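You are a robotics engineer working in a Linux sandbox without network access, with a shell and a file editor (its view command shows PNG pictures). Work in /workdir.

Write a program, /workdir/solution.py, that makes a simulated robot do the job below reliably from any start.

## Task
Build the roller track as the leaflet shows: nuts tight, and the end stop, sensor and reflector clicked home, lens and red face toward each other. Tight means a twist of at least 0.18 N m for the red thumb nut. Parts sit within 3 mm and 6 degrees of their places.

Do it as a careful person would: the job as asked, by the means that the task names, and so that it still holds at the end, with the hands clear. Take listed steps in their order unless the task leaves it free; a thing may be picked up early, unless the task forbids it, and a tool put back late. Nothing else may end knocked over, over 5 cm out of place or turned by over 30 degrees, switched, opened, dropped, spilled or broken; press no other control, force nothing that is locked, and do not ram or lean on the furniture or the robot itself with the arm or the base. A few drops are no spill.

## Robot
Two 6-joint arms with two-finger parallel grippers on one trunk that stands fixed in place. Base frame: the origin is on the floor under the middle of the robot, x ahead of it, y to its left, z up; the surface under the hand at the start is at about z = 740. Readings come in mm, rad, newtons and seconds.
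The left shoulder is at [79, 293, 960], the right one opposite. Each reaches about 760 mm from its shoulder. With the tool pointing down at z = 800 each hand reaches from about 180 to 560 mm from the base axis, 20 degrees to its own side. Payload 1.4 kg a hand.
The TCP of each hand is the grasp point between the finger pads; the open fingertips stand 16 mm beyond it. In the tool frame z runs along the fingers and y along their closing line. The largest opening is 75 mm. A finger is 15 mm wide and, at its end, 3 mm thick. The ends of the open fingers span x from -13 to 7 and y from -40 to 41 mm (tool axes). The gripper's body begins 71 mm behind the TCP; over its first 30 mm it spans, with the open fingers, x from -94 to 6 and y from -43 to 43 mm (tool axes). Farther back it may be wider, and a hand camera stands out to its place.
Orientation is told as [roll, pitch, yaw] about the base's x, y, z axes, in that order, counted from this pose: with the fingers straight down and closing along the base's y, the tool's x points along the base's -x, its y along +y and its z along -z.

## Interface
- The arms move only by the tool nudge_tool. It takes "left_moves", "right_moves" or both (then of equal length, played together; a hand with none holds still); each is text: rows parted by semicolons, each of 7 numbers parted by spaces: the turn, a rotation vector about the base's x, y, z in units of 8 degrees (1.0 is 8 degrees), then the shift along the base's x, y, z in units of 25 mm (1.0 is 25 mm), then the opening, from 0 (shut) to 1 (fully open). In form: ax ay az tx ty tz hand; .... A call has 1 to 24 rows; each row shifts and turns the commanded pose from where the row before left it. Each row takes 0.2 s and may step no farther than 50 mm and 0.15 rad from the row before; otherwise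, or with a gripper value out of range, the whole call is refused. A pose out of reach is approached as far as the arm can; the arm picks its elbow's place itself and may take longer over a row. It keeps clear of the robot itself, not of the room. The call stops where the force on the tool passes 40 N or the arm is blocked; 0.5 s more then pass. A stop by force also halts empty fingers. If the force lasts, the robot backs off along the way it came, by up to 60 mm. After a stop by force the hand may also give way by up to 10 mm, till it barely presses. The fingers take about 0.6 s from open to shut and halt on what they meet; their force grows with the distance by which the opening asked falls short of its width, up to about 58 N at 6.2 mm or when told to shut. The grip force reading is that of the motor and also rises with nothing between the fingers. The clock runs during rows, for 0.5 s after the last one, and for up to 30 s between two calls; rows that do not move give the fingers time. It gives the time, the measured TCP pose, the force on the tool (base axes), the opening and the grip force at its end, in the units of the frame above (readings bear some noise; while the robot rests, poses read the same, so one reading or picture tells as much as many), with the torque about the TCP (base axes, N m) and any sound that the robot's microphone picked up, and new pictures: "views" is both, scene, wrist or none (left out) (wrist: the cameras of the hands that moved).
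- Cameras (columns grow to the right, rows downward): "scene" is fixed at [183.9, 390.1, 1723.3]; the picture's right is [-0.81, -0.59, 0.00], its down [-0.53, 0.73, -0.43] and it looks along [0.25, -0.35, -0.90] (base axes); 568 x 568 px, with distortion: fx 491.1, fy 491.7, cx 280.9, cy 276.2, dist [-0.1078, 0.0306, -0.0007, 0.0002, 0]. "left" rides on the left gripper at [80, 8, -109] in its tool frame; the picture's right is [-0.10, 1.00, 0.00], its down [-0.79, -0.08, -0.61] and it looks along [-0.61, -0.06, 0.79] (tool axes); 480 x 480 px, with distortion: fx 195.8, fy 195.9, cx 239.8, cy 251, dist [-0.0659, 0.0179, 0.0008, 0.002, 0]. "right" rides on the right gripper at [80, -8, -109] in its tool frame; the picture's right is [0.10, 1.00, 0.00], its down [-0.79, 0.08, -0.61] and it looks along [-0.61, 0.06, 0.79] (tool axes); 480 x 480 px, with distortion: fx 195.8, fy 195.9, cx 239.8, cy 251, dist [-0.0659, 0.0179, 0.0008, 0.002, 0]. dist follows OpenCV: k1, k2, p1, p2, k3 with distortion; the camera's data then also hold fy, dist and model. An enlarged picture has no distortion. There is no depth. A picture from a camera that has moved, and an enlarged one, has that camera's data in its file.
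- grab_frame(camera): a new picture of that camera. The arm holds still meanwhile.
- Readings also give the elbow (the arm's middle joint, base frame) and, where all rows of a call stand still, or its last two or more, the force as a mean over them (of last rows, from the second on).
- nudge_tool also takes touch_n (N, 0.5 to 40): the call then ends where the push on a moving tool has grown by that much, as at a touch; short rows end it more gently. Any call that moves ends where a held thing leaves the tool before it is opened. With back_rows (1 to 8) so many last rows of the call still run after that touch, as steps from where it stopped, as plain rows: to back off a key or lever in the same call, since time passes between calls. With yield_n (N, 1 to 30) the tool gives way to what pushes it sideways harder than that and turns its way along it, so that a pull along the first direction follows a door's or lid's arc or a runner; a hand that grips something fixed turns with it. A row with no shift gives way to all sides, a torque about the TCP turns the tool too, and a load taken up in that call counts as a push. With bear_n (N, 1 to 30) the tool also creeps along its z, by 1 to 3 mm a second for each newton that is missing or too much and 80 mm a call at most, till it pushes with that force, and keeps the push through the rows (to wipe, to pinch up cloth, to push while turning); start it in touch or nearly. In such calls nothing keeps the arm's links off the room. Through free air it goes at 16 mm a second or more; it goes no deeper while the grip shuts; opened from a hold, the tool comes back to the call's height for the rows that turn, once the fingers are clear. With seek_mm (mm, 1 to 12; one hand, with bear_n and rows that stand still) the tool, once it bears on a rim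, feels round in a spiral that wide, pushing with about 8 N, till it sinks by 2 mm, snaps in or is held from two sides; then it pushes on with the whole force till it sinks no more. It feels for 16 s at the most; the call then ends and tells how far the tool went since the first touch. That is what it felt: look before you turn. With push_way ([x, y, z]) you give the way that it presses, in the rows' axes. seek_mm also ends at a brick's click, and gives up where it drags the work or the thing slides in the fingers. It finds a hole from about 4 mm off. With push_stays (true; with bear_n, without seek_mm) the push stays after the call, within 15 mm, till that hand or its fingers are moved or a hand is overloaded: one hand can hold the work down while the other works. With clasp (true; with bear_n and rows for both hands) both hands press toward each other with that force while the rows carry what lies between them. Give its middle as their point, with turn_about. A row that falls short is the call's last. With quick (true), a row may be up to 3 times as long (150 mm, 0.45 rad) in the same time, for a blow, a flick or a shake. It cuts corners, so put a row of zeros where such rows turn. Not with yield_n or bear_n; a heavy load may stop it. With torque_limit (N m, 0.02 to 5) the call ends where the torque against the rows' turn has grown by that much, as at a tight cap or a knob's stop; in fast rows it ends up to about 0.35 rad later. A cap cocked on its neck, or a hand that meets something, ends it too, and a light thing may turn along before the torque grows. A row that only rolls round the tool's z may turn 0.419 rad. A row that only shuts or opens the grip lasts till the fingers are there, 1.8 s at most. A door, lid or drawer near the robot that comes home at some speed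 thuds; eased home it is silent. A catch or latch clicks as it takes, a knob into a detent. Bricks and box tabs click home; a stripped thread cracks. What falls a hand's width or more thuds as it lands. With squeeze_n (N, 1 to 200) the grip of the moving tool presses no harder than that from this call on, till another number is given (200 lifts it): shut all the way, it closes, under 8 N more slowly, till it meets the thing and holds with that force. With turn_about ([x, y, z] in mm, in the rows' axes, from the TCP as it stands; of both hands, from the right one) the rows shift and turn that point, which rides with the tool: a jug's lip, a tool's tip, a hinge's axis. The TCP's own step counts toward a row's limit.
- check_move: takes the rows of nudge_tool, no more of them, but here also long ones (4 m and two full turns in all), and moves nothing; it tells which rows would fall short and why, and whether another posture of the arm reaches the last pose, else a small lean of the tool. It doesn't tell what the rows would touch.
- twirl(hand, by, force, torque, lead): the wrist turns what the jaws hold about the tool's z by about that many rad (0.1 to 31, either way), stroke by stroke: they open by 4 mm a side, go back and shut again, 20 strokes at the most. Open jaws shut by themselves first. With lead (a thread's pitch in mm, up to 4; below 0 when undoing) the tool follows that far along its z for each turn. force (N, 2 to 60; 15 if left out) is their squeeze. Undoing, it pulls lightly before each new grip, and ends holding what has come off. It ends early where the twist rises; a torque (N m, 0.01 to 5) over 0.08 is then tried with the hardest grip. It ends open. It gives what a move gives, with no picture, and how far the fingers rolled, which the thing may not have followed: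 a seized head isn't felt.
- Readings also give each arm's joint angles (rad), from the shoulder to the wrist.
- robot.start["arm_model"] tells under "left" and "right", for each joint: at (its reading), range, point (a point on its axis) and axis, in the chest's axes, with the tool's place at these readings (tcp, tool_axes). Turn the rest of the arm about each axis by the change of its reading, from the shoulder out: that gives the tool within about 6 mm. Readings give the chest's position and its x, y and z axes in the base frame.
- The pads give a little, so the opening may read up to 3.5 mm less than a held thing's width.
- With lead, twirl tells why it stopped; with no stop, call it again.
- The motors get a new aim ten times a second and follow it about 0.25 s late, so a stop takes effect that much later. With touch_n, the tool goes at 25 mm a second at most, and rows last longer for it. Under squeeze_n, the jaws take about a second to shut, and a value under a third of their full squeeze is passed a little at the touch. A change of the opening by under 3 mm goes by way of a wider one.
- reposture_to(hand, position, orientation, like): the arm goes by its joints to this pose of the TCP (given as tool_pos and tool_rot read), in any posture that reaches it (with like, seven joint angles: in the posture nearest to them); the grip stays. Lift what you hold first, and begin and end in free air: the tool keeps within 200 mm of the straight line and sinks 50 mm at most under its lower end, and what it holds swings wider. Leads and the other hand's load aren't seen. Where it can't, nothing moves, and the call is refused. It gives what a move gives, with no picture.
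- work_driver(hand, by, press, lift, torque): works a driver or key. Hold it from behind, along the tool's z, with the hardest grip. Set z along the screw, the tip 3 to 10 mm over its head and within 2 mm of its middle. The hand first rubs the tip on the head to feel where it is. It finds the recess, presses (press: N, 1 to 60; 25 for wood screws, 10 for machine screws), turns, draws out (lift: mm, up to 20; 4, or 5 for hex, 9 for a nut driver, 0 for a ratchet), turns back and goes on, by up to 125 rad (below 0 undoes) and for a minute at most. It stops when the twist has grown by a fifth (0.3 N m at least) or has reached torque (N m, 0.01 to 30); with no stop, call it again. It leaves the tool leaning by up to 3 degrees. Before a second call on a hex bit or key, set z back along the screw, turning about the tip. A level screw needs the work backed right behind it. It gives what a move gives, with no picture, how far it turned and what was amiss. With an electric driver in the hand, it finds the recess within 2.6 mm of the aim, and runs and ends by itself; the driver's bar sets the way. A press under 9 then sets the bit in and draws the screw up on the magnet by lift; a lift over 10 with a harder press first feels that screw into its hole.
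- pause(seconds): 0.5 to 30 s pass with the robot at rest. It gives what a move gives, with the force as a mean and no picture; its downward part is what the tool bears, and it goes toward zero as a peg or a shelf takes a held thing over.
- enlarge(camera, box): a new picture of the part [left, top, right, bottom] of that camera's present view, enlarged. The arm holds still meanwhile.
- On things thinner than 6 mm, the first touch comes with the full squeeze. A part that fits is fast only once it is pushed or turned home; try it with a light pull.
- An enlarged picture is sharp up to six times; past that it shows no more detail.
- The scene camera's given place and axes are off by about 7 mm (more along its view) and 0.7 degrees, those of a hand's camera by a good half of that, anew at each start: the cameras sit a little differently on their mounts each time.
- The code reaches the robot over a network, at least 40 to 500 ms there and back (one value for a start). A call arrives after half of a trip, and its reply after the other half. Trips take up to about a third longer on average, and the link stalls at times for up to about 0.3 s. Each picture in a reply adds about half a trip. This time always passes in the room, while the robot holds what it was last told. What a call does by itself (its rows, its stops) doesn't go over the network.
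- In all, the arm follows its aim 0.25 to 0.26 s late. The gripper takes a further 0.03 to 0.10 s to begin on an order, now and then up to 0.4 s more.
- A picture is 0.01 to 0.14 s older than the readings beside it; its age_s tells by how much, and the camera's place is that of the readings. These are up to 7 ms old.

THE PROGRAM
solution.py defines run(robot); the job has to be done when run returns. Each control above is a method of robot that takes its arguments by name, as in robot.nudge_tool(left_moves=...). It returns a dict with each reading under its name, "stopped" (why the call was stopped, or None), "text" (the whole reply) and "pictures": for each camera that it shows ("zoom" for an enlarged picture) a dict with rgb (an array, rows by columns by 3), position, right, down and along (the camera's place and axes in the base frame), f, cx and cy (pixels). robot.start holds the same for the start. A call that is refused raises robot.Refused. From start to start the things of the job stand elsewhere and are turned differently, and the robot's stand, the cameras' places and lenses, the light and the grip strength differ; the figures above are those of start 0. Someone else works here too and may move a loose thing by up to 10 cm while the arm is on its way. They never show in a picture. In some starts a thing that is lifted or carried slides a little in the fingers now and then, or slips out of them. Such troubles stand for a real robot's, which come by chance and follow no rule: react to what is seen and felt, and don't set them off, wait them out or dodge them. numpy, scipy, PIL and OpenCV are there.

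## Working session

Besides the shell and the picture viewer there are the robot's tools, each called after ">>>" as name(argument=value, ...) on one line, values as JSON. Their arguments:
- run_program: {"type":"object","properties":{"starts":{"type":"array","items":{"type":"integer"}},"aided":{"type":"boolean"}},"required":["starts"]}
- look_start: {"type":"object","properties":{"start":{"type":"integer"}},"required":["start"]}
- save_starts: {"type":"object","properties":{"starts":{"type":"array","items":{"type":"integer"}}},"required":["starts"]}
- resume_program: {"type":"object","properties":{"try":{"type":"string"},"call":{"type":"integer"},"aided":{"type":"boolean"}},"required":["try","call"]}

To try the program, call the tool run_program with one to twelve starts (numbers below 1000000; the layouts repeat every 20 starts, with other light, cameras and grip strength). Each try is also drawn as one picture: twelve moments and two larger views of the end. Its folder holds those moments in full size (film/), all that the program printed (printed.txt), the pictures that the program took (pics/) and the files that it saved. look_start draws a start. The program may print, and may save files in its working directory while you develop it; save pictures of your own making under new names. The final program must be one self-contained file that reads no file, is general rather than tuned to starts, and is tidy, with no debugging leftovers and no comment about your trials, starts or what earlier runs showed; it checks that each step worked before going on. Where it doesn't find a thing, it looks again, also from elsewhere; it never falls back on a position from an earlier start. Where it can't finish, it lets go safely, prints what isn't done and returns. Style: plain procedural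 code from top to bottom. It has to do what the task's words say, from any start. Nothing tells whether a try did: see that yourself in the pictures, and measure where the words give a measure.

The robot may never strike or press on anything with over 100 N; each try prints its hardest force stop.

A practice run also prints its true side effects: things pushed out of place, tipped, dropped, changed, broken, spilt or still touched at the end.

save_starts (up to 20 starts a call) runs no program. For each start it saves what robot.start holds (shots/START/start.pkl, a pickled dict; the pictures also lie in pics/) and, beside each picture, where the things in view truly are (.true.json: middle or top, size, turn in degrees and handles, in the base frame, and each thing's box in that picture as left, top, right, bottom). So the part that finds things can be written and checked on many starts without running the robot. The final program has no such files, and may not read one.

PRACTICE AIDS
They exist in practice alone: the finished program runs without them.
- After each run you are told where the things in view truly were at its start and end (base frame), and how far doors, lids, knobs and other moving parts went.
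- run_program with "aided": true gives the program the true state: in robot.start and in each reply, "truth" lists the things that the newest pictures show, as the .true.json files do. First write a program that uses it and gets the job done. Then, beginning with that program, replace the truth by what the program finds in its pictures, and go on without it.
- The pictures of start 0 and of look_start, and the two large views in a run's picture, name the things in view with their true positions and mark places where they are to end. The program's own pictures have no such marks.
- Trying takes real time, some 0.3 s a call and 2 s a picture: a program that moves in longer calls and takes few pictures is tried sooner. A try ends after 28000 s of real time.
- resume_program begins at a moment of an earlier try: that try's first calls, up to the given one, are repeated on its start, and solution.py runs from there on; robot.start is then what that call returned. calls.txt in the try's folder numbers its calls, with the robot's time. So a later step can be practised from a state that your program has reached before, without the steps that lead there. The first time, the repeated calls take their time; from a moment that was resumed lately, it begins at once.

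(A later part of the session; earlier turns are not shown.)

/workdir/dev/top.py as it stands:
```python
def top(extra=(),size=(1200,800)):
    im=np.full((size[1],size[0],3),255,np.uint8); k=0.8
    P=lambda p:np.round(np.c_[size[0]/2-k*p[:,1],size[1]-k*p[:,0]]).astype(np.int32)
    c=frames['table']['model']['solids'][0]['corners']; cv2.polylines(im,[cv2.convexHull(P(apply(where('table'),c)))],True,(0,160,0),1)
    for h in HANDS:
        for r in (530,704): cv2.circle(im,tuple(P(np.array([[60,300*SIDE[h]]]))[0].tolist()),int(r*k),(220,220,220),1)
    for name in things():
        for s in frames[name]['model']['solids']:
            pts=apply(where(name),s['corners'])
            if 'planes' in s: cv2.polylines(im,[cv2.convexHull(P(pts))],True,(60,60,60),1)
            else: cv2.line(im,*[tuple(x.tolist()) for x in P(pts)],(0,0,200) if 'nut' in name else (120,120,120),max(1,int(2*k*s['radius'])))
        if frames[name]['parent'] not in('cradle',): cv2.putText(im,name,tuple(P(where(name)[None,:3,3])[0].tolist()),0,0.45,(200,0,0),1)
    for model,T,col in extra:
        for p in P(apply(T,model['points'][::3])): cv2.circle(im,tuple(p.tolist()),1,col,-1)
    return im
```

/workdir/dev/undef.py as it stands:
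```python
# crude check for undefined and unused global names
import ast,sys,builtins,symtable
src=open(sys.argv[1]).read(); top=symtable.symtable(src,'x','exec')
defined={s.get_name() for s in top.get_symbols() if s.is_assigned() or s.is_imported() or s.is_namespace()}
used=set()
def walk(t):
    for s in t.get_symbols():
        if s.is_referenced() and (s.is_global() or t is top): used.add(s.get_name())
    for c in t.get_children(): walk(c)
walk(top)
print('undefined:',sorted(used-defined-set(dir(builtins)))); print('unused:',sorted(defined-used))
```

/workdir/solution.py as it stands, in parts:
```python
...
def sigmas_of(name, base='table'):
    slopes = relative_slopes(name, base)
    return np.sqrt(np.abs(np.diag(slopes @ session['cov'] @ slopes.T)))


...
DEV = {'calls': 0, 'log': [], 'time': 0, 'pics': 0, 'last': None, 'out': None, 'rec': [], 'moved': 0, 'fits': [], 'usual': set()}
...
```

```bash
cd /workdir && cat src/i_handle.py src/j_bring.py
```

```text
# ---------------------------------------------------------------- taking up and setting down

WEIGHTS = {'rail': 1.6, 'steel': 2.0, 'orange': 0.5, 'strip': 0.6, 'nut': 0.1, 'sensor': 0.2, 'reflector': 0.2, 'stop': 0.3}


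def look(hand, *names):
    """Measures things with a hand's camera.  Tells whether the last one is as expected (None if out of sight)."""
    view = snap(hand)
    return [measure(view, name) for name in names][-1]


def landmarks():
    return ['plate'] + [name for name in session['fitted'] if kind_of(name) in ('rail', 'strip')]


def check_place(hand, name):
    """Makes sure that a thing is where it was.  One that is in a stand need only look roughly right, and steel not even that."""
    stand, view, here = frames[name]['parent'], snap(hand), where(hand)
    stands = stand != 'table' and measure(view, stand)
    seen = measure(view, name, slacks=() if stands else (4, 10))
    if seen or stands and (seen is None or kind_of(name) == 'steel' or try_fit(view, name)['share'] > 0.35):
        return
    if find_again(name if stands or stand == 'table' else stand):
        raise Trouble(f'the {name} had moved')
    travel(hand, here)


def make_out(name):
    """Finds which way the sensor's lens or the reflector's red face looks, if that is not known yet."""
    if name not in ('sensor', 'reflector') or name in session['faced'] or has_fallen(name):
        return
    hand, poses = viewpoints(apply(where(name), (0, 0, 66)), 3)
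    turns, scores, loosely = np.arange(0, 360, 30), np.zeros(12), (2, 2, 1, 0.01, 0.01, 0.15)
    for pose in poses:
        travel(hand, pose)
        check_place(hand, name)
        view, start, parent = zoom(hand, name), frames[name]['pose'], frames[name]['parent']
        for k, turn in enumerate(turns):
            put(name, parent, start @ rot_z(turn), loosely)
            fit = try_fit(view, name)
            scores[k] += likeness(view, frames[name]['model'], fit['pose'], YELLOW if name == 'sensor' else RED) + 0.2 * fit['share']
        note('facing', name, scores)
        put(name, parent, start @ rot_z(turns[scores.argmax()]), loosely)
        measure(view, name)
        scores = np.roll(scores, -scores.argmax())
        if scores[0] > 0.12 + max(0.5, *scores[3:10]):
            break
    session['faced'].add(name)


def fingertips(T):
    return apply(T, [(x, 0, 16) for x in (-5.3, 5.7)])


def carry(hand, name):
    """From now on the hand holds this thing, or none."""
    arms[hand].update(holds=name, weight=WEIGHTS[kind_of(name)] if name else 0.0, loaded=True)


def take_up(hand, name, grip):
    """Takes a thing up and measures how it sits in the fingers."""
    def goal(height):
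        return out_of(where(name) @ grip['taken'], height)

    over = apply(where(name), frames[name]['model']['points'])[:, 2].max() + 5 - fingertips(goal(0))[:, 2].min()
    leeway = (grip['opening'] - grip['width']) / 2
    note('take', hand, name, {k: v for k, v in grip.items() if k not in ('taken', 'held')}, where(name)[:3, 3], strain(hand, goal(0)))
    travel(hand, raised(hand, goal(over), 35), grip['opening'])
    check_place(hand, name)
    slide(hand, goal(over))
    check_place(hand, name)
    settle(hand, goal(over), [(0, 0, 12)], max(0.9, leeway / 3))
    slide(hand, goal(0), 8)
    settle(hand, goal(0), [(0, 0, 12)], 1.5, upright=1, tries=3)
    note('miss', name, gap(inverse(goal(0)) @ where(hand), np.eye(4)))
    set_fingers({hand: 0}, squeeze_n=200)
    note('width', name, arms[hand]['width'])
    if abs(arms[hand]['width'] - grip['width'] + 0.7) > (2.4 if grip['final'] else 4.2):
        set_fingers({hand: grip['opening']})
        slide(hand, raised(hand, goal(over), 20))
        frames[name]['model'] = None
        find_again(name)
        raise Trouble(f'the fingers missed the {name}')
    in_stand = frames[name]['parent'] != 'table'
    arms[hand].update(grip=grip, origin=(frames[name]['parent'], frames[name]['pose']))
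    tie(name, hand)
    frames[name]['pose'] = inverse(grip['held']) @ grip['taken'] @ frames[name]['pose']
    confine(name, inverse(grip['held']), (1, 0, 1, 0, 1, 0))
    doubt(name, (0.4, 0.3, 0.4, 0.012, 0.015, 0.008))
    carry(hand, name)
    if in_stand:
        slide(hand, shift(0, 0, 14) @ where(hand), 5)
    slide(hand, raised(hand, where(hand), 25), 8)
    look_at_held(hand)


def look_at_held(hand, *others):
    """Measures other things and then the held thing, which may have slid."""
    name, view = arms[hand]['holds'], snap(hand)
    for thing in others:
        measure(view, thing)
    doubt(name, 0.15 * SLIDING)
    measure(view, name, slacks=() if kind_of(name) == 'steel' else (4, 10))    # reflections would mislead a wide search
    note('held', name, relative(name, hand))


def post_lookout(hand, pose, points):
    """Brings the other hand to where it can watch points of the held thing as that comes to this pose."""
    lookout, tool, model = other(hand), tool_for(hand, pose), frames[arms[hand]['holds']]['model']
    taken = np.vstack([skeleton(hand, joints_for(hand, T)) for T in (tool, where(hand), raised(hand, tool, 60))]
                      + [apply(pose, model['points'][::40])])
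    for goal in lookouts(hand, tool, arm_bodies(hand, joints_for(hand, tool)) + [(model, shift(0, 0, 4) @ pose)], apply(pose, points)):
        way = np.linspace(true_joints(lookout), joints_for(lookout, goal), 5)[1:]
        if min(distance_matrix(skeleton(lookout, q), taken).min() for q in way) > 145:
            note('lookout', lookout, goal[:3, 3], apply(goal, (80, 0, -109)) - apply(pose, points).mean(0))
            follow({lookout: route(lookout, goal)})
            look(lookout, *landmarks())
            return


def look_across(hand, name):
    """Measures a thing on the plate, enlarged, with the other hand's camera."""
    view = zoom(other(hand), name)
    return view and [measure(view, thing) for thing in landmarks() + [name]][-1]


def inspect(hand):
    """Measures the held thing against the plate with both hands' cameras."""
    look_at_held(hand, *landmarks())
    look_across(hand, arms[hand]['holds'])


def tool_for(hand, pose, height=0):
    """The tool's pose that has the held thing so high over this pose."""
    return shift(0, 0, height) @ pose @ inverse(relative(arms[hand]['holds'], hand))


def let_go(hand, parent):
    name = arms[hand]['holds']
    carry(hand, None)
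    relax([hand])
    tie(name, parent)
    set_fingers({hand: arms[hand]['grip']['loose']})
    doubt(name, (1, 1, 1, 0.01, 0.01, 0.01))
    clear = out_of(where(hand), 20)
    follow({hand: line(hand, where(hand), clear) + line(hand, clear, raised(hand, clear, 25))}, 10)


def check_lying(hand, name):
    """Measures a thing that the hand has just left; one that was not upright may now lie any way."""
    if has_fallen(name):
        frames[name]['model'] = None
    if has_fallen(name) or not look(hand, name):
        find_again(name)


def set_down(hand, pose):
    name = arms[hand]['holds']
    note('park', name, pose[:3, 3], yaw_of(pose), pose[2, :3])
    place = inverse(where('plate')) @ pose
    travel(hand, raised(hand, tool_for(hand, pose), 30))
    look_at_held(hand, *landmarks())
    if aloft(name, pose):
        line_up(hand, place, [(0, 0, 0)], 5, 1.8)
        pose = where('plate') @ place
    else:
        slide(hand, tool_for(hand, pose, 5))
    for depth in (0, 6, 12):
        slide(hand, tool_for(hand, pose, -depth), 4, force=-2 * UP)
        note('landed', name, gap(where(name), pose))
        if where(name)[2, 3] > pose[2, 3] - depth - 4:
            break
    let_go(hand, 'table')
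    lay(name, inverse(where('table')) @ pose)
    check_lying(hand, name)


def park(hand):
    """Sets down what a hand holds, wherever there is room."""
    plan = parking(arms[hand]['holds'], [(0, hand, arms[hand]['grip'])])
    if not plan:
        raise Trouble(f"there is no room for the {arms[hand]['holds']}")
    set_down(hand, plan[2])


def empty_hands():
    for hand in HANDS:
        if arms[hand]['holds']:
            park(hand)


def misses(name, place, points):
    """How far points of a thing are from where they belong, in the plate's axes."""
    return apply(relative(name, 'plate'), points) - apply(place, points)


def line_up(hand, place, points, height, tolerance):
    """Holds the thing so high over its place on the plate that the points are over theirs."""
    name = arms[hand]['holds']
    for _ in range(4):
        goal = tool_for(hand, where('plate') @ place, height)
        if np.linalg.norm(gap(goal, where(hand))[:3]) > 6:
            slide(hand, goal)
        settle(hand, goal, apply(relative(name, hand), points), tolerance, tries=3)
        inspect(hand)
        miss = misses(name, place, points) - height * UP
        note('line', name, height, miss)
        if np.linalg.norm(miss * (1, 1, 0.3), axis=1).max() < 1.3 * tolerance:
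            return


def drag(hand, name, tool, way, length):
    """Draws a thing a stroke nearer, with the shut fingertips or a held strip behind it, or the fingertips on top of it."""
    touch, stick = inverse(where(name)) @ tool, arms[hand]['holds']
    on_top = fingertips(tool)[:, 2].min() > apply(where(name), frames[name]['model']['points'])[:, 2].max()
    note('drag', hand, name, where(name)[:3, 3], way, length, np.degrees(np.arccos(-tool[2, 2])), strain(hand, tool))

    def goal(height):
        return shift(0, 0, height) @ where(name) @ touch

    travel(hand, raised(hand, goal(0), 45), 0)
    check_place(hand, name)
    slide(hand, goal(16))
    check_place(hand, name)
    settle(hand, goal(16), [(0, 0, 16)] + ([apply(inverse(tool), where(name)[:3, 3])] if stick else []), 1.8)
    force = -UP * (0.2 if stick else 5 if on_top else 0.5 + 2 * (tool[2, 2] > -0.75))
    slide(hand, goal(0), 5, force)
    note('touch', name, gap(where(hand), goal(0)), arms[hand]['force'])
    slide(hand, shift(*length * way) @ goal(0), 7, force - 0.4 * force[2] * way)
    moved = (where(hand) - goal(0))[:3, 3] @ way - 5
    relax([hand])
    slide(hand, raised(hand, where(hand), 40))
    lay(name, shift(*moved * way) @ frames[name]['pose'])
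    doubt(name, (5, 5, 0, 0, 0, 0.05))
    check_lying(hand, name)
    note('dragged', name, moved, where(name)[:3, 3], yaw_of(where(name)))


# ---------------------------------------------------------------- bringing things within reach

STUDS = [(x, y) for x in both(STUD_X) for y in (STUD_Y, -STUD_Y)]
STUD_REACH, PLATE_FARTHEST = 500.0, 445.0
EASY, HARD = 1.6, 3.8


def in_the_way(name, goal):
    """The things that a thing would meet on its way over the table to the pose goal."""
    before = room(frames[name]['model'], where(name), [name])
    return [thing for thing, distance in room(swept(name, goal), np.eye(4), [name]).items()
            if distance < min(14, before.get(thing, 1e3) - 1)]


def draw_nearer(name, endings, keep_out):
    """One step toward drawing a far strip or rail in: a stroke, or clearing its way.  Tells whether there was any."""
    @lru_cache
    def far_enough(*way):
        return next((k for k in (20, 40, 60) if direct_plan(name, endings, shift(*(k - 8) * np.array(way)) @ where(name), EASY)), 80)

    for clearing, (hand, tool, way) in product((False, True), drag_plans(name)):
        enough = 20 if kind_of(name) == 'strip' and has_fallen(name) else far_enough(*way)
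        for length in [k for k in range(enough, 19, -20) if strain(hand, shift(*k * way) @ tool) < np.inf]:
            obstacles = in_the_way(name, shift(*length * way) @ where(name))
            obstacles += [thing for k in (0, length / 2, length + 5) for thing in hindering(shift(*k * way) @ tool, name)]
            if not obstacles and (clearing or length >= min(enough, 40)):
                drag(hand, name, tool, way, length)
                return True
            if clearing and movable(obstacles):
                move_on(obstacles[0], (), [swept(name, shift(*200 * way) @ where(name)), *keep_out])
                return True
    return False


def move_on(name, endings, keep_out=()):
    """Brings a thing a step nearer to where one of the endings can take it up, and out of the spaces keep_out."""
    make_out(name)
    kind, fallen = kind_of(name), has_fallen(name)
    grips = GRIPS[kind] + ODD_GRIPS[kind] * fallen
    beginnings = holds(name, [where(name)], grips, 'taken', 20, 2 + 2 * fallen)
    far = not beginnings or beginnings[0][0] > (EASY + 0.5 if kind == 'strip' else 7)
    far = far or kind == 'strip' and fallen and not aloft(name, where(name))
    if far and kind in ('strip', 'rail') and len(keep_out) < 4 and draw_nearer(name, endings or any_grip(final_grips(name)), keep_out):
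        return
    plan = beginnings and parking(name, beginnings, endings, keep_out)
    if plan:
        hand, grip, spot = plan
        take_up(hand, name, grip)
        set_down(hand, spot)
        return
    in_front = blocking(name, grips) if len(keep_out) < 4 else []
    if not in_front:
        frames[name]['model'], session['lost'][name] = None, where(name)
        raise Trouble(f'there is no way to fetch the {name}')
    move_on(in_front[0], (), [swept(name, shift(-150, 0, 0) @ where(name), 40), *keep_out])


def fetch(name, endings):
    """Takes a thing up with one of the endings; returns the hand."""
    for _, hand, grip in endings:
        if arms[hand]['holds'] == name and np.allclose(grip['held'], arms[hand]['grip']['held']):
            return hand
    empty_hands()
    for _ in range(12):
        make_out(name)
        plan = direct_plan(name, endings, where(name), EASY)
        if not plan and kind_of(name) == 'strip' and not has_fallen(name) and draw_nearer(name, endings, ()):
            continue
        plan = plan or direct_plan(name, endings, where(name), HARD)
        if plan:
            take_up(plan[0], name, plan[1])
            return plan[0]
        move_on(name, endings)
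    raise Trouble(f'the {name} does not come within reach')


def rake(name, stick, plans):
    """Draws a nut that no hand reaches a stroke nearer with a loose strip."""
    hand = fetch(stick, [plan[:3] for plan in plans if not plan[5]])
    for _, side, grip, pose, stroke, met in rake_plans(name, stick):
        if side == hand and not met and np.allclose(grip['held'], arms[hand]['grip']['held']):
            drag(hand, name, tool_for(hand, pose), unit(stroke), np.linalg.norm(stroke))
            return


def gather_nuts():
    """Brings all nuts within reach, while a strip is still loose."""
    stick = next(strip for strip in things('strip') if strip not in session['fitted'])
    for _ in range(14):
        options = [(nut, plans) for nut in things('nut') if too_far(nut) for plans in [rake_plans(nut, stick)] if plans]
        if not options:
            break
        nut, plans = min(options, key=lambda option: option[1][0][0])
        _, _, grip, pose, stroke, met = plans[0]
        if met:
            empty_hands()
            points = np.vstack([apply(pose, MODELS['strip']['points']), apply(pose @ grip['held'], gripper_model(16)['points'])])
            move_on(met[0], (), [space_over(np.vstack([points, points + stroke])), swept(nut, shift(-150, 0, 0) @ where(nut), 100)])
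        else:
            rake(nut, stick, plans)
    empty_hands()


def plate_goal():
    """The first place on the plate's way toward the robot where the hands reach all of it."""
    for pull in range(0, 260, 5):
        goal = shift(-pull, 0, 0) @ where('plate')
        if goal[0, 3] < PLATE_FARTHEST and max(reach_to(apply(goal, (*stud, 0))) for stud in STUDS) < STUD_REACH:
            break
    return goal


def stud_grip(hand, poses):
    """The tool's pose in the plate's frame that best holds a near stud with the plate at these poses."""
    options = [make_grip((-SIDE[hand] * STUD_X, -STUD_Y, 48), 90, pitch, 6, 6) for pitch in range(0, 50, 5)]
    return options[np.minimum(hold_costs(hand, poses, options, 'taken'), 9).sum(0).argmin()]['taken']


def draw_plate(goal):
    """Draws the plate over the table by its two near studs."""
    start = where('plate')
    way = unit((goal - start)[:3, 3] * (1, 1, 0))
    grips = {hand: stud_grip(hand, [start]) for hand in HANDS}
    for height in (70, 35, 0):
        follow({hand: route(hand, shift(0, 0, height) @ where('plate') @ grips[hand]) for hand in HANDS}, 36 if height > 50 else 12, 26)
        if not all([look(hand, 'plate') for hand in HANDS]):
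            find_again('plate')
            raise Trouble('the plate had moved')
    set_fingers({hand: 0 for hand in HANDS}, squeeze_n=200)
    forces = {hand: 8.0 for hand in HANDS}
    for _ in range(12):
        now = where('plate')
        left = gap(goal, now) * (1, 1, 0, 0, 0, 1)
        note('plate', left, forces)
        if left[:3] @ way < 8:
            break
        aim = nudged(now, left * min(1, 40 / np.linalg.norm(left[:2])))
        held = {hand: relative(hand, 'plate') for hand in HANDS}
        goals = {hand: aim @ stud_grip(hand, [now, aim, shift(*70 * way) @ aim]) for hand in HANDS}
        follow({hand: line(hand, where(hand), goals[hand]) for hand in HANDS}, 6,
               pushes={hand: push_for(hand, forces[hand] * way) for hand in HANDS})
        forces = {hand: np.clip(forces[hand] + 0.12 * (goals[hand] - where(hand))[:3, 3] @ way, 3, 22) for hand in HANDS}
        moved = np.mean([apply(where(hand), (0, 0, 6)) - apply(now @ held[hand], (0, 0, 6)) for hand in HANDS], axis=0)
        lay('plate', shift(*moved[:2]) @ frames['plate']['pose'])
        for hand in HANDS:
            look(hand, 'plate')
    relax(HANDS)
    set_fingers({hand: 26 for hand in HANDS})
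    relax(HANDS)
    follow({hand: line(hand, where(hand), raised(hand, where(hand), 70)) for hand in HANDS}, 12)
    lay('plate', frames['plate']['pose'])
    doubt('plate', (0, 0, 0.4, 0, 0.004, 0))
    for hand in HANDS:
        look(hand, 'plate')


def bring_plate():
    goal = plate_goal()
    for _ in range(12):
        obstacles = [name for name in in_the_way('plate', goal) if name in LOOSE]
        if not obstacles:
            break
        move_on(obstacles[0], (), [swept('plate', goal)])
    if np.linalg.norm(gap(goal, where('plate'))[:2]) > 12:
        draw_plate(goal)
    if np.linalg.norm(gap(plate_goal(), where('plate'))[:2]) > 15:
        raise Trouble('the plate is still too far away')
```

```bash
cd /workdir && cat src/k_steps.py src/l_run.py src/z_dev.py dev/s4.py dev/s6.py
```

```text
# ---------------------------------------------------------------- the leaflet's steps

HOLES, PINS, FOOT = [(x, 0, 0) for x in both(STUD_X)], [(x, 0, 0) for x in both(STUD_Y)], [(0, 0, 0)]
RAIL_TOP = PLATE_TOP + RAIL_HEIGHT
STRIP_TOP = RAIL_TOP + STRIP_HEIGHT
POST_DEPTH = SOCKET_TOP - PLATE_TOP

# For each kind: the points of it that have to meet their places, the height at which they go in, and how well to aim.
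ENTRIES = {'rail': (HOLES, STUD_TOP - PLATE_TOP, 1.2), 'strip': (HOLES, STUD_TOP - RAIL_TOP, 1.2),
           'steel': (PINS, 15.5, 1.3), 'orange': (PINS, 15.5, 1.3), 'nut': (FOOT, STUD_TOP - STRIP_TOP, 1.0),
           'stop': ([(x, 0, 0) for x in both(25)], POST_DEPTH, 1.0), 'sensor': (FOOT, POST_DEPTH, 1.0), 'reflector': (FOOT, POST_DEPTH, 1.0)}

NUT_GRIP = make_grip((0, 0, 9.5), 0, 15, 10, 25.4)['held']
NUT_SQUEEZE, NUT_OPENING = 52, 42
FREE_RUN, LONGEST_RUN = 5.3 * 360, 10 * 360
TIGHT = 0.36    # N m as read: the asked twist and the most that the joints' friction adds


def height_of(name, place):
    """How high the highest of a thing's meeting points is above its place."""
    return misses(name, place, ENTRIES[kind_of(name)][0])[:, 2].max()


def rub(hand, tool, radius):
    """Rubs the held thing lightly on a rim, in a spiral round the tool pose, so that it sinks in where it fits."""
    spiral = [rot_z(180 * r)[:3, 0] * r for r in np.arange(1, radius, 1 / 6)]
    follow({hand: [joints_for(hand, shift(*step) @ tool) for step in spiral]}, 2.5, pushes={hand: np.zeros(6)})


def enter(hand, place):
    """Lowers the held thing until it has gone into its place."""
    name = arms[hand]['holds']
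    points, entry, tolerance = ENTRIES[kind_of(name)]
    for _ in range(4):
        line_up(hand, place, points, entry + 4, tolerance)
        for radius in (0, 4, 6):
            if radius:
                rub(hand, tool_for(hand, where('plate') @ place, entry - 4), radius)
                note('rubbed', name, misses(name, place, points), radius)
            slide(hand, tool_for(hand, where('plate') @ place, entry - 6), 3, force=-2 * UP)
            inspect(hand)
            note('pressed', name, misses(name, place, points), radius)
            if height_of(name, place) < entry - 3.5:
                break
        if height_of(name, place) < entry - 3.5 and np.abs(misses(name, place, points)[:, :2]).max() < 4:
            return
        slide(hand, shift(0, 0, entry + 6 - misses(name, place, points)[:, 2].min()) @ where(hand), 6)
    raise Trouble(f'the {name} does not go in')


def push_home(hand, place):
    """Lowers the held thing step by step; where it catches, it is rubbed loose rather than forced."""
    name, caught = arms[hand]['holds'], 0
    while caught < 5:
        before = height_of(name, place)
        slide(hand, tool_for(hand, where('plate') @ place, max(0, before - 15)), 5, force=-(3 + caught) * UP)
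        inspect(hand)
        height = height_of(name, place)
        note('home', name, caught, misses(name, place, ENTRIES[kind_of(name)][0]))
        if height < 3 + caught:
            return
        if height > before - 5:
            caught += 1
            rub(hand, tool_for(hand, where('plate') @ place, height - 4), 3 + caught)
    raise Trouble(f'the {name} does not go home')


def click_home(hand, place):
    """Presses the held thing in until it clicks, or until it is down and holds against a light pull."""
    name = arms[hand]['holds']
    for force in (6, 10, 15, 20, 26):
        slide(hand, tool_for(hand, where('plate') @ place), 4, force=-force * UP, point=where(name)[:3, 3])
        inspect(hand)
        note('home', name, force, misses(name, place, ENTRIES[kind_of(name)][0]), arms[hand]['force'], session['clicked'])
        if not session['clicked'] and force >= 15 and height_of(name, place) < 2:
            slide(hand, where(hand), 4, force=3 * UP, point=where(name)[:3, 3])
            inspect(hand)
            session['clicked'] = height_of(name, place) < 2
        if session['clicked']:
            return
    raise Trouble(f'the {name} does not click')


def turning_range(hand, name):
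    """The longest run of headings, clockwise, through which a hand can turn a nut."""
    inward = toward_shoulder(hand, where(name))
    headings = np.degrees(np.arctan2(-inward[1], -inward[0])) + np.arange(125, -126, -2.5)
    easy = strain(hand, shift(*where(name)[:3, 3]) @ np.array([rot_z(heading) for heading in headings]) @ NUT_GRIP) < 2.9
    runs = np.split(headings, np.nonzero(np.diff(easy))[0] + 1)[int(not easy[0])::2]
    return max(runs, key=len, default=headings[:0])


def tighten(name, place):
    """Turns a nut down stroke by stroke until the twist stays high; the grip slips before the thread could strip."""
    def seat(heading):
        return shift(*(where('plate') @ place)[:3, 3] + max(0, height_of(name, place)) * UP) @ rot_z(heading) @ NUT_GRIP

    def turn(start, end, pushes=None):
        headings = np.linspace(start, end, int(abs(end - start) / 8) + 2)[1:]
        follow({hand: [joints_for(hand, seat(heading)) for heading in headings]}, pushes=pushes, rate=0.36)

    hand = max(HANDS, key=lambda hand: (len(turning_range(hand, name)), -reach_of(hand, where(name)[:3, 3])))
    headings = turning_range(hand, name)
    if len(headings) < 20:
        raise Trouble(f'the {name} is out of reach')
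    first, last, firm = headings[0], headings[-1], 0
    note('tighten', name, hand, first, last)
    travel(hand, raised(hand, seat(first), 22), NUT_OPENING)
    while firm < 2:
        doubt(name, (0, 0, 0.5, 0, 0, 0))
        if look(hand, *landmarks(), name) is False or session['turned'][name] > LONGEST_RUN:
            raise Trouble(f'the {name} does not run down the stud')
        if np.linalg.norm(gap(seat(first), where(hand))[:3]) > 8:
            slide(hand, seat(first), 8)
        settle(hand, seat(first), [(0, 0, 10)], 2.2, upright=1, tries=2)
        set_fingers({hand: 0}, squeeze_n=NUT_SQUEEZE)
        if abs(arms[hand]['width'] - 24.5) > 2.5:
            raise Trouble(f'the fingers missed the {name}')
        heading = first
        while heading > last + 5 and firm < 2 and np.linalg.norm(gap(seat(heading), where(hand))[:2]) < 5:
            step = min(heading - last, 12 if firm else max(28, FREE_RUN - session['turned'][name]))
            turn(heading, heading - step, {hand: push_for(hand, -UP * (session['turned'][name] < 360))})
            heading -= step
            session['turned'][name] += step
            firm = firm + 1 if arms[hand]['twist'] > TIGHT else 0
            note('turned', name, session['turned'][name], arms[hand]['twist'], height_of(name, place), arms[hand]['width'], gap(where(hand), seat(heading)))
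        if firm:
            relax([hand])
        set_fingers({hand: NUT_OPENING})
        if firm < 2:
            turn(heading, first)
    slide(hand, raised(hand, where(hand), 40), 10)
    doubt(name, (0, 0, 1, 0, 0, 0))
    look(hand, *landmarks(), name)
    note('TIGHT', name, misses(name, place, FOOT))
    if height_of(name, place) > 2.5:
        raise Trouble(f'the {name} sticks before it is down')


def confirm(hand, name, place):
    """Looks with both hands, if need be from higher up, whether a thing has stayed in its place."""
    for height in (0, 30):
        if height:
            slide(hand, raised(hand, where(hand), height))
        put(name, 'plate', place, (1, 1.5, 0.7, 0.005, 0.005, 0.005))
        seen = look_across(hand, name) or look(hand, *landmarks(), name)
        note('FITTED', name, seen, misses(name, place, ENTRIES[kind_of(name)][0]))
        if seen and np.abs(misses(name, place, ENTRIES[kind_of(name)][0])).max() < 3.5:
            return
    if seen is False:
        find_again(name)
    if seen is not None and np.abs(misses(name, place, ENTRIES[kind_of(name)][0])).max() > 3.5:
        raise Trouble(f'the {name} has not stayed in its place')


def next_part(kind, place):
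    """The loose part of a kind that is in a hand or on the plate, or else nearest at hand and to its place."""
    def effort(name):
        point = where(name)[:3, 3]
        hindrance = -2000 if frames[name]['parent'] in HANDS else -1000 if on_plate(name) else 1000 * has_fallen(name)
        return hindrance + reach_to(point) + 0.5 * np.linalg.norm(point - (where('plate') @ place)[:3, 3])

    return min((name for name in things(kind) if name not in session['fitted']), key=effort)


def fit_part(kind, places):
    """Fetches a part and fits it in one of its places, which are all as good as each other; returns the part and the place."""
    name = next_part(kind, places[0])
    points, entry, _ = ENTRIES[kind]
    endings = holds(name, [where('plate') @ place for place in places], final_grips(name), 'held', entry + 10, 30)
    if not endings:
        raise Trouble(f'the place of the {name} is out of reach')
    hand = fetch(name, endings)
    place = min(places, key=lambda place: strain(hand, tool_for(hand, where('plate') @ place)))
    travel(hand, raised(hand, tool_for(hand, where('plate') @ place, entry), 22))
    doubt('plate', (0.2, 0.2, 0, 0, 0, 0.001))
    check_place(hand, 'plate')
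    look_at_held(hand, *landmarks()[1:])
    post_lookout(hand, shift(0, 0, entry) @ where('plate') @ place, points)
    checkpoint(name + ' held')
    session['clicked'] = False
    enter(hand, place)
    if kind != 'nut':
        (click_home if kind in POSTS else push_home)(hand, place)
    let_go(hand, 'plate')
    confirm(hand, name, shift(0, 0, 6 * (kind == 'nut')) @ place)
    return name, place


def leaflet():
    """The parts in the leaflet's order: each one's kind and its places in the plate's frame."""
    def places(x, y, z, turns):
        return [shift(x, y, z) @ rot_z(turn) for turn in turns]

    steps = [('rail', places(0, y, PLATE_TOP, (0, 180))) for y in (STUD_Y, -STUD_Y)]
    steps += [('steel', places(NOTCHES[k], 0, ROLLER_HEIGHT, both(90))) for k in (5, 3, 2, 1, 0)]
    steps += [('orange', places(NOTCHES[k], 0, ROLLER_HEIGHT, both(90))) for k in (6, 4)]
    steps += [('strip', places(0, y, RAIL_TOP, (0, 180))) for y in (STUD_Y, -STUD_Y)]
    steps += [('nut', places(x, y, STRIP_TOP, range(0, 360, 15))) for x, y in STUDS]
    return steps + [('stop', places(SLOT_X, 0, PLATE_TOP, both(90))), ('sensor', places(SOCKET_X, -SOCKET_Y, PLATE_TOP, [90])),
                    ('reflector', places(SOCKET_X, SOCKET_Y, PLATE_TOP, [-90]))]


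def recover():
    """After a trouble: brings the hands into free air and finds what is lost."""
    for hand in HANDS:
        name = arms[hand]['holds']
        if has_slipped_out(hand):
            carry(hand, None)
            session['lost'][name] = where(name)
            put(name, *arms[hand]['origin'], LYING if arms[hand]['origin'][0] == 'table' else TUMBLED)
    for hand in HANDS:
        if where(hand)[2, 3] < TABLE + TRAVEL_HEIGHT:
            relax([hand])
            if not arms[hand]['holds'] and arms[hand]['opening'] < arms[hand]['width'] - 3:
                set_fingers({hand: arms[hand]['width'] + 12})
            slide(hand, raised(hand, where(hand), 30), 8)
    for name in list(session['lost']):
        find_again(name)
    for hand in HANDS:
        if arms[hand]['holds']:
            doubt(arms[hand]['holds'], 2 * SLIDING)


def persist(step, *arguments):
    """Does a step, and does it again after a trouble; after several, with a fresh grip on its part."""
    for attempt in range(8):
        try:
            if attempt:
                recover()
            if attempt % 3 == 0 or step is not fit_part:
                empty_hands()
            return step(*arguments)
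        except (Trouble, ValueError) as trouble:    # the latter from a fit that has nothing to go on
            note('TROUBLE', trouble, traceback.format_exc() * isinstance(trouble, ValueError))
            reason = trouble
    raise Trouble(reason)


def do_step(kind, places):
    if kind == 'strip' and any(kind_of(name) == 'strip' for name in session['fitted']):
        persist(gather_nuts)
    name, place = persist(fit_part, kind, places)
    if kind == 'nut':
        session['turned'][name] = 0
        checkpoint(name + ' on')
        persist(tighten, name, place)
    session['fitted'][name] = place
    put(name, 'plate', place, SEATED)
    checkpoint(name + ' fitted')


def clear_hands():
    """Sets down whatever the hands still hold, and takes them out of the way."""
    session['lost'].clear()
    recover()
    empty_hands()
    for hand in HANDS:
        stand_aside(hand)


def run(robot):
    begin(robot)
    steps = leaflet()
    try:
        persist(find_everything)
        checkpoint('surveyed')
        persist(bring_plate)
        checkpoint('plate')
        while steps:
            do_step(*steps[0])
            steps.pop(0)
    except Trouble as trouble:
        print(f'Given up, as {trouble}.  Not done:', ', '.join(kind for kind, _ in steps))
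    try:
        persist(clear_hands)
    except Trouble as trouble:
        print(f'The hands are not clear, as {trouble}.')


import pickle, time, traceback, os
np.set_printoptions(precision=2, suppress=True, linewidth=200)
DEV = {'calls': 0, 'log': [], 'time': 0, 'pics': 0, 'last': None, 'out': None, 'rec': [], 'moved': 0, 'fits': [], 'usual': set()}
def say(*a):
    line = f"{DEV['calls']:4d} {DEV['time']:6.1f} " + ' '.join(str(x) for x in a)
    if DEV['out']: DEV['out'].write(line + '\n'); DEV['out'].flush()
def dev_overlay(view, name, fit):
    if DEV['last'] is None or DEV['last'][0] is not view:
        dev_flush()
        DEV['last'] = [view, cv2.resize(view['rgb'].astype(np.uint8)[..., ::-1], (720, 720), interpolation=cv2.INTER_CUBIC), DEV['pics']]
        DEV['pics'] += 1
    im, k = DEV['last'][1], 720 / view['size'][0]
    if name in frames and frames[name]['model']:
        pts = edge_samples(view, frames[name]['model'], fit['pose'], surroundings(view, name), 6)[0]
        for x, y in np.round((project(view, apply(fit['pose'], pts)) + .5) * k - .5).astype(int):
            if 0 <= x < 720 and 0 <= y < 720: im[y:y + 2, x:x + 2] = (0, 255, 0) if fit['share'] >= 0.6 and fit['support'] >= 0.3 else (255, 0, 255)
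    return DEV['last'][2]
def dev_flush():
    if DEV['last'] is not None:
        os.makedirs('ov', exist_ok=True); cv2.imwrite(f"ov/{DEV['last'][2]:04d}.jpg", DEV['last'][1], [cv2.IMWRITE_JPEG_QUALITY, 85])
def note(kind, *a):
    if not DEV['out'] or kind == 'map': return
    if kind == 'TROUBLE': DEV['troubles'] = DEV.get('troubles', 0) + 1
    if kind == 'fit':
        view, name, fit = a
        if 'fitted' in session:
            say('  fit', name, 'ov%d' % dev_overlay(view, name, fit), 'share %.2f sup %.2f n %d surprise %.1f slack %d' % (fit['share'], fit['support'], fit['count'], fit['surprise'], fit['slack']))
    elif kind == 'arrive':
        hand, before, goal, pushes = a; arm = arms[hand]
        DEV['log'].append((DEV['calls'], hand, before, goal, true_joints(hand), arm['aim'].copy(), arm['read'].copy(), arm['way'].copy(), bool(pushes)))
        say('  arrive', hand[0], 'push' if pushes else 'free', 'move', np.round(gap(forward(hand, goal), forward(hand, before))[:3]), 'off', gap(where(hand), forward(hand, goal))[:3], 'dq', np.round(1000 * (true_joints(hand) - goal)).astype(int), 'F', arm['force'])
    elif kind == 'held': say(kind, a[0], a[1][:3, 3], np.round(Rotation.from_matrix(a[1][:3, :3]).as_euler('xyz', degrees=True), 1))
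    elif kind == 'candidate': say(kind, a[0], '%.2f' % a[1], a[2][:2, 3], np.array(a[3]))
    else: say(kind, *[np.round(x, 2).tolist() if isinstance(x, np.ndarray) else x for x in a])
def checkpoint(label):
    if DEV['out']:
        say('CHECKPOINT', label, 'resume at', DEV['moved']); os.makedirs('ck', exist_ok=True)
        slim = {k: {**f, 'model': (f['model'] if k == 'table' else bool(f['model']))} for k, f in frames.items()}
        pickle.dump((slim, arms, {k: v for k, v in session.items() if k != 'robot'}, DEV['moved']), open(f"ck/{DEV['moved']}.pkl", 'wb'))
def dev_load(robot):
    import glob
    q = np.r_[read_joints(robot.start, 'left'), read_joints(robot.start, 'right')]
    def far(path):
        a = pickle.load(open(path, 'rb'))[1]
        return np.abs(np.r_[a['left']['read'], a['right']['read']] - q).max()
    path = min(sorted(glob.glob('/workdir/runs/*/ck/*.pkl'), reverse=True), key=lambda p: round(far(p), 5))
    f, a, s, calls = pickle.load(open(path, 'rb'))
    frames.clear(); frames.update({k: {**v, 'model': v['model'] if k == 'table' else MODELS[kind_of(k)] if v['model'] else None} for k, v in f.items()})
    arms.update(a); session.update({'turned': {}, 'lenses': {}, 'lost': {}, **s}); DEV['calls'] = DEV['moved'] = calls; DEV['path'] = path
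    say('LOADED', path, far(path))
class Counted:
    def __init__(s, robot): s.robot, s.start, s.Refused = robot, robot.start, robot.Refused
    def __getattr__(s, k):
        def f(**kw):
            if DEV['time'] > DEV.get('limit', 3100): raise RuntimeError('TOO LONG')
            r = getattr(s.robot, k)(**kw); DEV['calls'] += 1; DEV['time'] = r.get('time_s', DEV['time'])
            if 'time_s' in r and 'left_tool_pos' in r: DEV['moved'] = DEV['calls']
            DEV['rec'].append((DEV['calls'], k, kw, {a: b for a, b in r.items() if a != 'pictures'}))
            extra = [l for l in r['text'].split('\n') if l.strip() and not l.startswith(('left_', 'right_', 'chest', 'time_s')) and 'joints allow a turn' not in l]
            if k not in ('grab_frame', 'enlarge') and (k != 'nudge_tool' or set(kw) - {'left_moves', 'right_moves', 'quick', 'squeeze_n'} or not set(extra) <= DEV['usual']):
                say('CALL', k, {a: b if 'moves' not in a else b.count(';') + 1 for a, b in kw.items()}, '->', r['stopped'], '|', ' / '.join(extra)[:600], [x for x in r if not x.startswith(('left_', 'right_', 'chest')) and 'joints allow' not in x and x not in ('time_s', 'text', 'stopped', 'pictures')])
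            return r
        return f
_fit_model = fit_model
def fit_model(view, model, guess, spread, others):
    fit = _fit_model(view, model, guess, spread, others)
    if DEV['out'] and DEV['calls'] > 21:
        key = lambda m: next((k for k, v in MODELS.items() if v is m), m)
        DEV['fits'].append((DEV['calls'], view['hand'], session['casts'][view['hand']], key(model), guess, spread.astype(np.float32), [(key(m), T.astype(np.float32)) for m, T in others], {k: v for k, v in fit.items() if k != 'information'}))
    return fit
def dev_run(robot, main, resume=None):
    DEV['out'] = open('log.txt', 'w'); t = time.time()
    robot = Counted(robot)
    try:
        if resume:
            dev_load(robot); session['robot'] = robot
        main(robot)
    except Exception:
        say(traceback.format_exc()); print(traceback.format_exc()[-150:])
    dev_flush(); pickle.dump(DEV['log'], open('arrive.pkl', 'wb')); pickle.dump(DEV['rec'], open('rec.pkl', 'wb')); pickle.dump(DEV['fits'], open('fits.pkl', 'wb')); say('END'); print('real %.0f s sim %.0f cpu %.0f' % (time.time() - t, DEV['time'], time.process_time()), 'troubles', DEV.get('troubles', 0))
_run = run
def run(robot): dev_run(robot, _run)
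SIG = {0: [-116.0, -306.0, -78.0, 380.0, -34.0, -273.0], 1: [-56.0, -342.0, -135.0, 357.0, -190.0, -183.0], 2: [-108.0, -313.0, -101.0, 352.0, -214.0, -37.0], 3: [-107.0, -310.0, -125.0, 339.0, 189.0, -312.0], 4: [-115.0, -294.0, -54.0, 373.0, -217.0, -260.0], 5: [-110.0, -284.0, -114.0, 370.0, -77.0, -418.0], 6: [-108.0, -292.0, -134.0, 315.0, 268.0, -208.0], 7: [-43.0, -335.0, -77.0, 327.0, -201.0, -34.0], 8: [-131.0, -320.0, -128.0, 361.0, -208.0, -226.0], 9: [-69.0, -299.0, -123.0, 322.0, -156.0, -167.0], 10: [-44.0, -295.0, -83.0, 336.0, -178.0, -311.0], 11: [-129.0, -295.0, -110.0, 341.0, -167.0, -135.0], 12: [-94.0, -311.0, -124.0, 342.0, -203.0, -120.0], 13: [-107.0, -327.0, -76.0, 367.0, -206.0, -284.0], 14: [-95.0, -312.0, -117.0, 333.0, -174.0, -411.0], 15: [-106.0, -312.0, -100.0, 356.0, -158.0, -107.0], 16: [-101.0, -313.0, -116.0, 332.0, 112.0, -403.0], 17: [-50.0, -314.0, -48.0, 353.0, -201.0, -162.0], 18: [-107.0, -296.0, -100.0, 345.0, -6.0, -334.0], 19: [-98.0, -294.0, -101.0, 372.0, -78.0, -329.0]}
def layout():
    s = np.concatenate([frames[k]['pose'][:2, 3] - frames['plate']['pose'][:2, 3] for k in ('holder', 'cradle', 'sensor')])
    return min(SIG, key=lambda n: np.abs(s - SIG[n]).sum())
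# full pipeline with deliberate drops in some layouts
PLAN = {4: [('rail', 'lift', 110), ('steel', 'plate', 0), ('nut', 'lift', 100)],
        8: [('rail', 'plate', 0), ('steel', 'lift', 60), ('strip', 'plate', 0), ('sensor', 'lift', 80)],
        15: [('rail', 'lift', 60), ('orange', 'plate', 0), ('nut', 'plate', 0), ('stop', 'lift', 80)],
        19: [('steel', 'lift', 10), ('strip', 'lift', 100), ('nut', 'lift', 120), ('reflector', 'lift', 80)]}
DROPS = []
def drop(hand, when):
    name = arms[hand]['holds']
    for d in DROPS:
        if d[:2] == (kind_of(name), when) and (kind_of(name) not in ('steel', 'nut', 'strip', 'sensor') or len(session['fitted']) >= 4):
            DROPS.remove(d)
            if d[2]: slide(hand, raised(hand, where(hand), d[2]))
            say('DROP', name, when); checkpoint('drop ' + name)
            set_fingers({hand: 55}); set_fingers({hand: 0})
_take_up, _post_lookout, _find_everything = take_up, post_lookout, find_everything
def take_up(hand, name, grip): _take_up(hand, name, grip); drop(hand, 'lift')
def post_lookout(hand, pose, points): drop(hand, 'plate'); _post_lookout(hand, pose, points)
def find_everything(): _find_everything(); DROPS[:] = PLAN.get(layout(), []); print('layout', layout())
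_run = run
def run(robot): dev_run(robot, _run)
```

```bash
cd /workdir && cat dev/t97.py | head -80; (python dev/t97.py - 0 1 2 3 4 5 6 7 8 9 > tmp/dry_a.txt 2>&1 &) ; (python dev/t97.py - 10 11 12 13 14 15 16 17 18 19 > tmp/dry_b.txt 2>&1 &); grep -n "note(\|checkpoint(" src/[a-y]_*.py | cut -c1-170
```

```text
# dry run of the plan with given wrist offsets:  t97.py OFFSET N...
import sys
OFF=sys.argv[1]; NS=list(map(int,sys.argv[2:])); __name__='x'
exec(open('/workdir/dev/t44.py').read()); exec(open('/workdir/dev/top.py').read())
for n in NS:
    load(n); t=time.time(); MSG.clear(); out=[]
    if OFF!='-':
        for h in HANDS: arms[h]['offsets']=arms[h]['offsets'].copy(); arms[h]['offsets'][3]=float(OFF)
    try: bring_plate()
    except Trouble as e: MSG.append('!!!'+str(e)); setpose('plate',plate_goal()); cv2.imwrite(f'tmp/top_{n}_plate.png',top())
    out.append('plate %s %s %d'%(where('plate')[:2,3].round(),' '.join(m for m in MSG if '!' in m or 'drag' in m),len(MSG))); total=len(MSG)
    for i,(kind,places) in enumerate(leaflet()):
        MSG.clear()
        if kind=='strip' and any(kind_of(x)=='strip' for x in session['fitted']):
            try: gather_nuts()
            except Trouble as e: MSG.append('!!!'+str(e)); cv2.imwrite(f'tmp/top_{n}_gather.png',top())
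            for a in arms.values(): a['holds']=None
            if MSG: out.append('GATHER '+' '.join(MSG)+str([round(reach_to(where(x)[:3,3])) for x in things('nut')])); total+=len(MSG); MSG.clear()
        name=next_part(kind,places[0])
        if kind=='steel' and 1<i-2<4: frames[name].update(parent='plate',pose=places[0]); session['fitted'][name]=places[0]; continue
        before=top(); dry_fit(name,places)
        if kind=='nut' and max(len(turning_range(h,name)) for h in HANDS)<70: MSG.append('!range%d'%(2.5*max(len(turning_range(h,name)) for h in HANDS)))
        m=' '.join(MSG); total+=len(MSG)
        if '!!!' in m: cv2.imwrite(f'tmp/top_{n}_{i}.png',before)
        if len(MSG)>7 or '!' in m or re.search(r'-> \S*/(2.[3-9]|3\.)',m) or os.environ.get('ALL'): out.append(m)
    print('L',n,OFF,'moves',total,'%.0f s'%(time.time()-t),'\n      '.join(out),flush=True)
src/e_belief.py:259:    note('fit', view, name, fit)
src/f_motion.py:183:        note('arrive', hand, before[hand], path[-1], pushes)
src/g_survey.py:168:    note('map', name, image)
src/g_survey.py:177:        note('candidate', name, score, pose, scores)
src/g_survey.py:297:        note('notch', name, pose[:3, 3], guesses[-1][0], len(best))
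src/g_survey.py:309:                note('guess', name, fullness, height, pose[:3, 3], pose[2, :3], guesses[-1][0], guesses[-1][1][:3, 3], guesses[-1][1][2, :3])
src/g_survey.py:371:    note('FOUND', name, moved, where(name)[:3, 3], where(name)[2, :3])
src/i_handle.py:42:        note('facing', name, scores)
src/i_handle.py:67:    note('take', hand, name, {k: v for k, v in grip.items() if k not in ('taken', 'held')}, where(name)[:3, 3], strain(hand, goal(0)))
src/i_handle.py:75:    note('miss', name, gap(inverse(goal(0)) @ where(hand), np.eye(4)))
src/i_handle.py:77:    note('width', name, arms[hand]['width'])
src/i_handle.py:104:    note('held', name, relative(name, hand))
src/i_handle.py:115:            note('lookout', lookout, goal[:3, 3], apply(goal, (80, 0, -109)) - apply(pose, points).mean(0))
src/i_handle.py:159:    note('park', name, pose[:3, 3], yaw_of(pose), pose[2, :3])
src/i_handle.py:170:        note('landed', name, gap(where(name), pose))
src/i_handle.py:207:        note('line', name, height, miss)
src/i_handle.py:216:    note('drag', hand, name, where(name)[:3, 3], way, length, np.degrees(np.arccos(-tool[2, 2])), strain(hand, tool))
src/i_handle.py:228:    note('touch', name, gap(where(hand), goal(0)), arms[hand]['force'])
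src/i_handle.py:236:    note('dragged', name, moved, where(name)[:3, 3], yaw_of(where(name)))
src/j_bring.py:134:        note('plate', left, forces)
src/k_steps.py:39:                note('rubbed', name, misses(name, place, points), radius)
src/k_steps.py:42:            note('pressed', name, misses(name, place, points), radius)
src/k_steps.py:59:        note('home', name, caught, misses(name, place, ENTRIES[kind_of(name)][0]))
src/k_steps.py:74:        note('home', name, force, misses(name, place, ENTRIES[kind_of(name)][0]), arms[hand]['force'], session['clicked'])
src/k_steps.py:107:    note('tighten', name, hand, first, last)
src/k_steps.py:126:            note('turned', name, session['turned'][name], arms[hand]['twist'], height_of(name, place), arms[hand]['width'], gap(where(hand), seat(headi
src/k_steps.py:135:    note('TIGHT', name, misses(name, place, FOOT))
src/k_steps.py:147:        note('FITTED', name, seen, misses(name, place, ENTRIES[kind_of(name)][0]))
src/k_steps.py:180:    checkpoint(name + ' held')
src/k_steps.py:235:            note('TROUBLE', trouble, traceback.format_exc() * isinstance(trouble, ValueError))
src/k_steps.py:246:        checkpoint(name + ' on')
src/k_steps.py:250:    checkpoint(name + ' fitted')
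src/l_run.py:6:        checkpoint('surveyed')
src/l_run.py:8:        checkpoint('plate')
```

```bash
cd /workdir && cat mk.sh && cat > final.py <<'EOF'
# builds the final program from src/ (without the development notes)
import glob, re, ast, sys
text = ''.join(open(f).read() for f in sorted(glob.glob('/workdir/src/[a-y]_*.py')))
text = ''.join(l for l in text.splitlines(True) if not re.match(r'\s*(note|checkpoint)\(', l))
text = re.sub(r'def sigmas_of.*?\n\n\n', '', text, flags=re.S)
text = text.rstrip() + '\n'
ast.parse(text)
assert not re.search(r'\b(note|checkpoint|say|DEV|traceback|pickle|open)\(', text)
open(sys.argv[1] if len(sys.argv) > 1 else '/workdir/solution.py', 'w').write(text)
print(len(text.splitlines()), 'lines; longest', max(map(len, text.splitlines())))
EOF
python final.py tmp/final_test.py && python -m pyflakes tmp/final_test.py
```

```text
#!/bin/bash
cd /workdir && cat src/[a-z]_*.py dev/$1.py > solution.py && python -c "import ast;ast.parse(open('solution.py').read())" && python dev/undef.py solution.py
2613 lines; longest 151
python3.13: No module named pyflakes
```

```bash
cd /workdir && sleep 420; cat tmp/dry_a.txt tmp/dry_b.txt | cut -c1-330
```

```text
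L 0 - moves 39 35 s plate [414. -89.]  0
L 1 - moves 44 56 s plate [442.  57.]  4
L 2 - moves 43 56 s plate [436. -68.]  2
      strip 2:drag40@50/1.2; nut 1:r30/0.1 park(510,-280,0)r30/0.1; nut 4:r40/0.0 park(490,-540,0)r40/0.1; strip 2:drag80@44/0.2; strip 2:drag60@26/0.1; strip 2:r20/0.8 -> r20/0.1
L 3 - moves 46 55 s plate [426.  74.]  2
L 4 - moves 41 48 s plate [445. -35.]  2
L 5 - moves 34 33 s plate [444.  32.]  0
L 6 - moves 40 39 s plate [420. -84.]  2
Traceback (most recent call last):
  File "/workdir/dev/t97.py", line 19, in <module>
    name=next_part(kind,places[0])
  File "src", line 2537, in next_part
ValueError: min() iterable argument is empty
L 10 - moves 52 69 s plate [441.  16.]  0
      GATHER strip 2:drag20@14/1.1; strip 2:drag20@11/0.9; strip 2:r10/0.2LEAN7 park(550,-480,0)r10/0.0; strip 2:r40/0.1 nut 4:rake45@40/0.2; park(570,-500,0)r40/0.0; nut 3:r47/0.8 park(610,-120,0)r47/0.2; strip 2:r50/0.2 nut 4:rake80@50/0.4; park(610,-480,0)r50/0.1;[365, 471, 579, 666]
L 11 - moves 42 58 s plate [441.  20.]  2
L 12 - moves 44 58 s plate [443. -28.]  4
L 13 - moves 39 46 s plate [441.  17.]  2
L 14 - moves 45 49 s plate [435.  63.]  2
L 15 - moves 43 47 s plate [430. -75.]  4
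L 16 - moves 40 41 s plate [420.  84.]  0
L 17 - moves 46 52 s plate [421. -86.]  4
```

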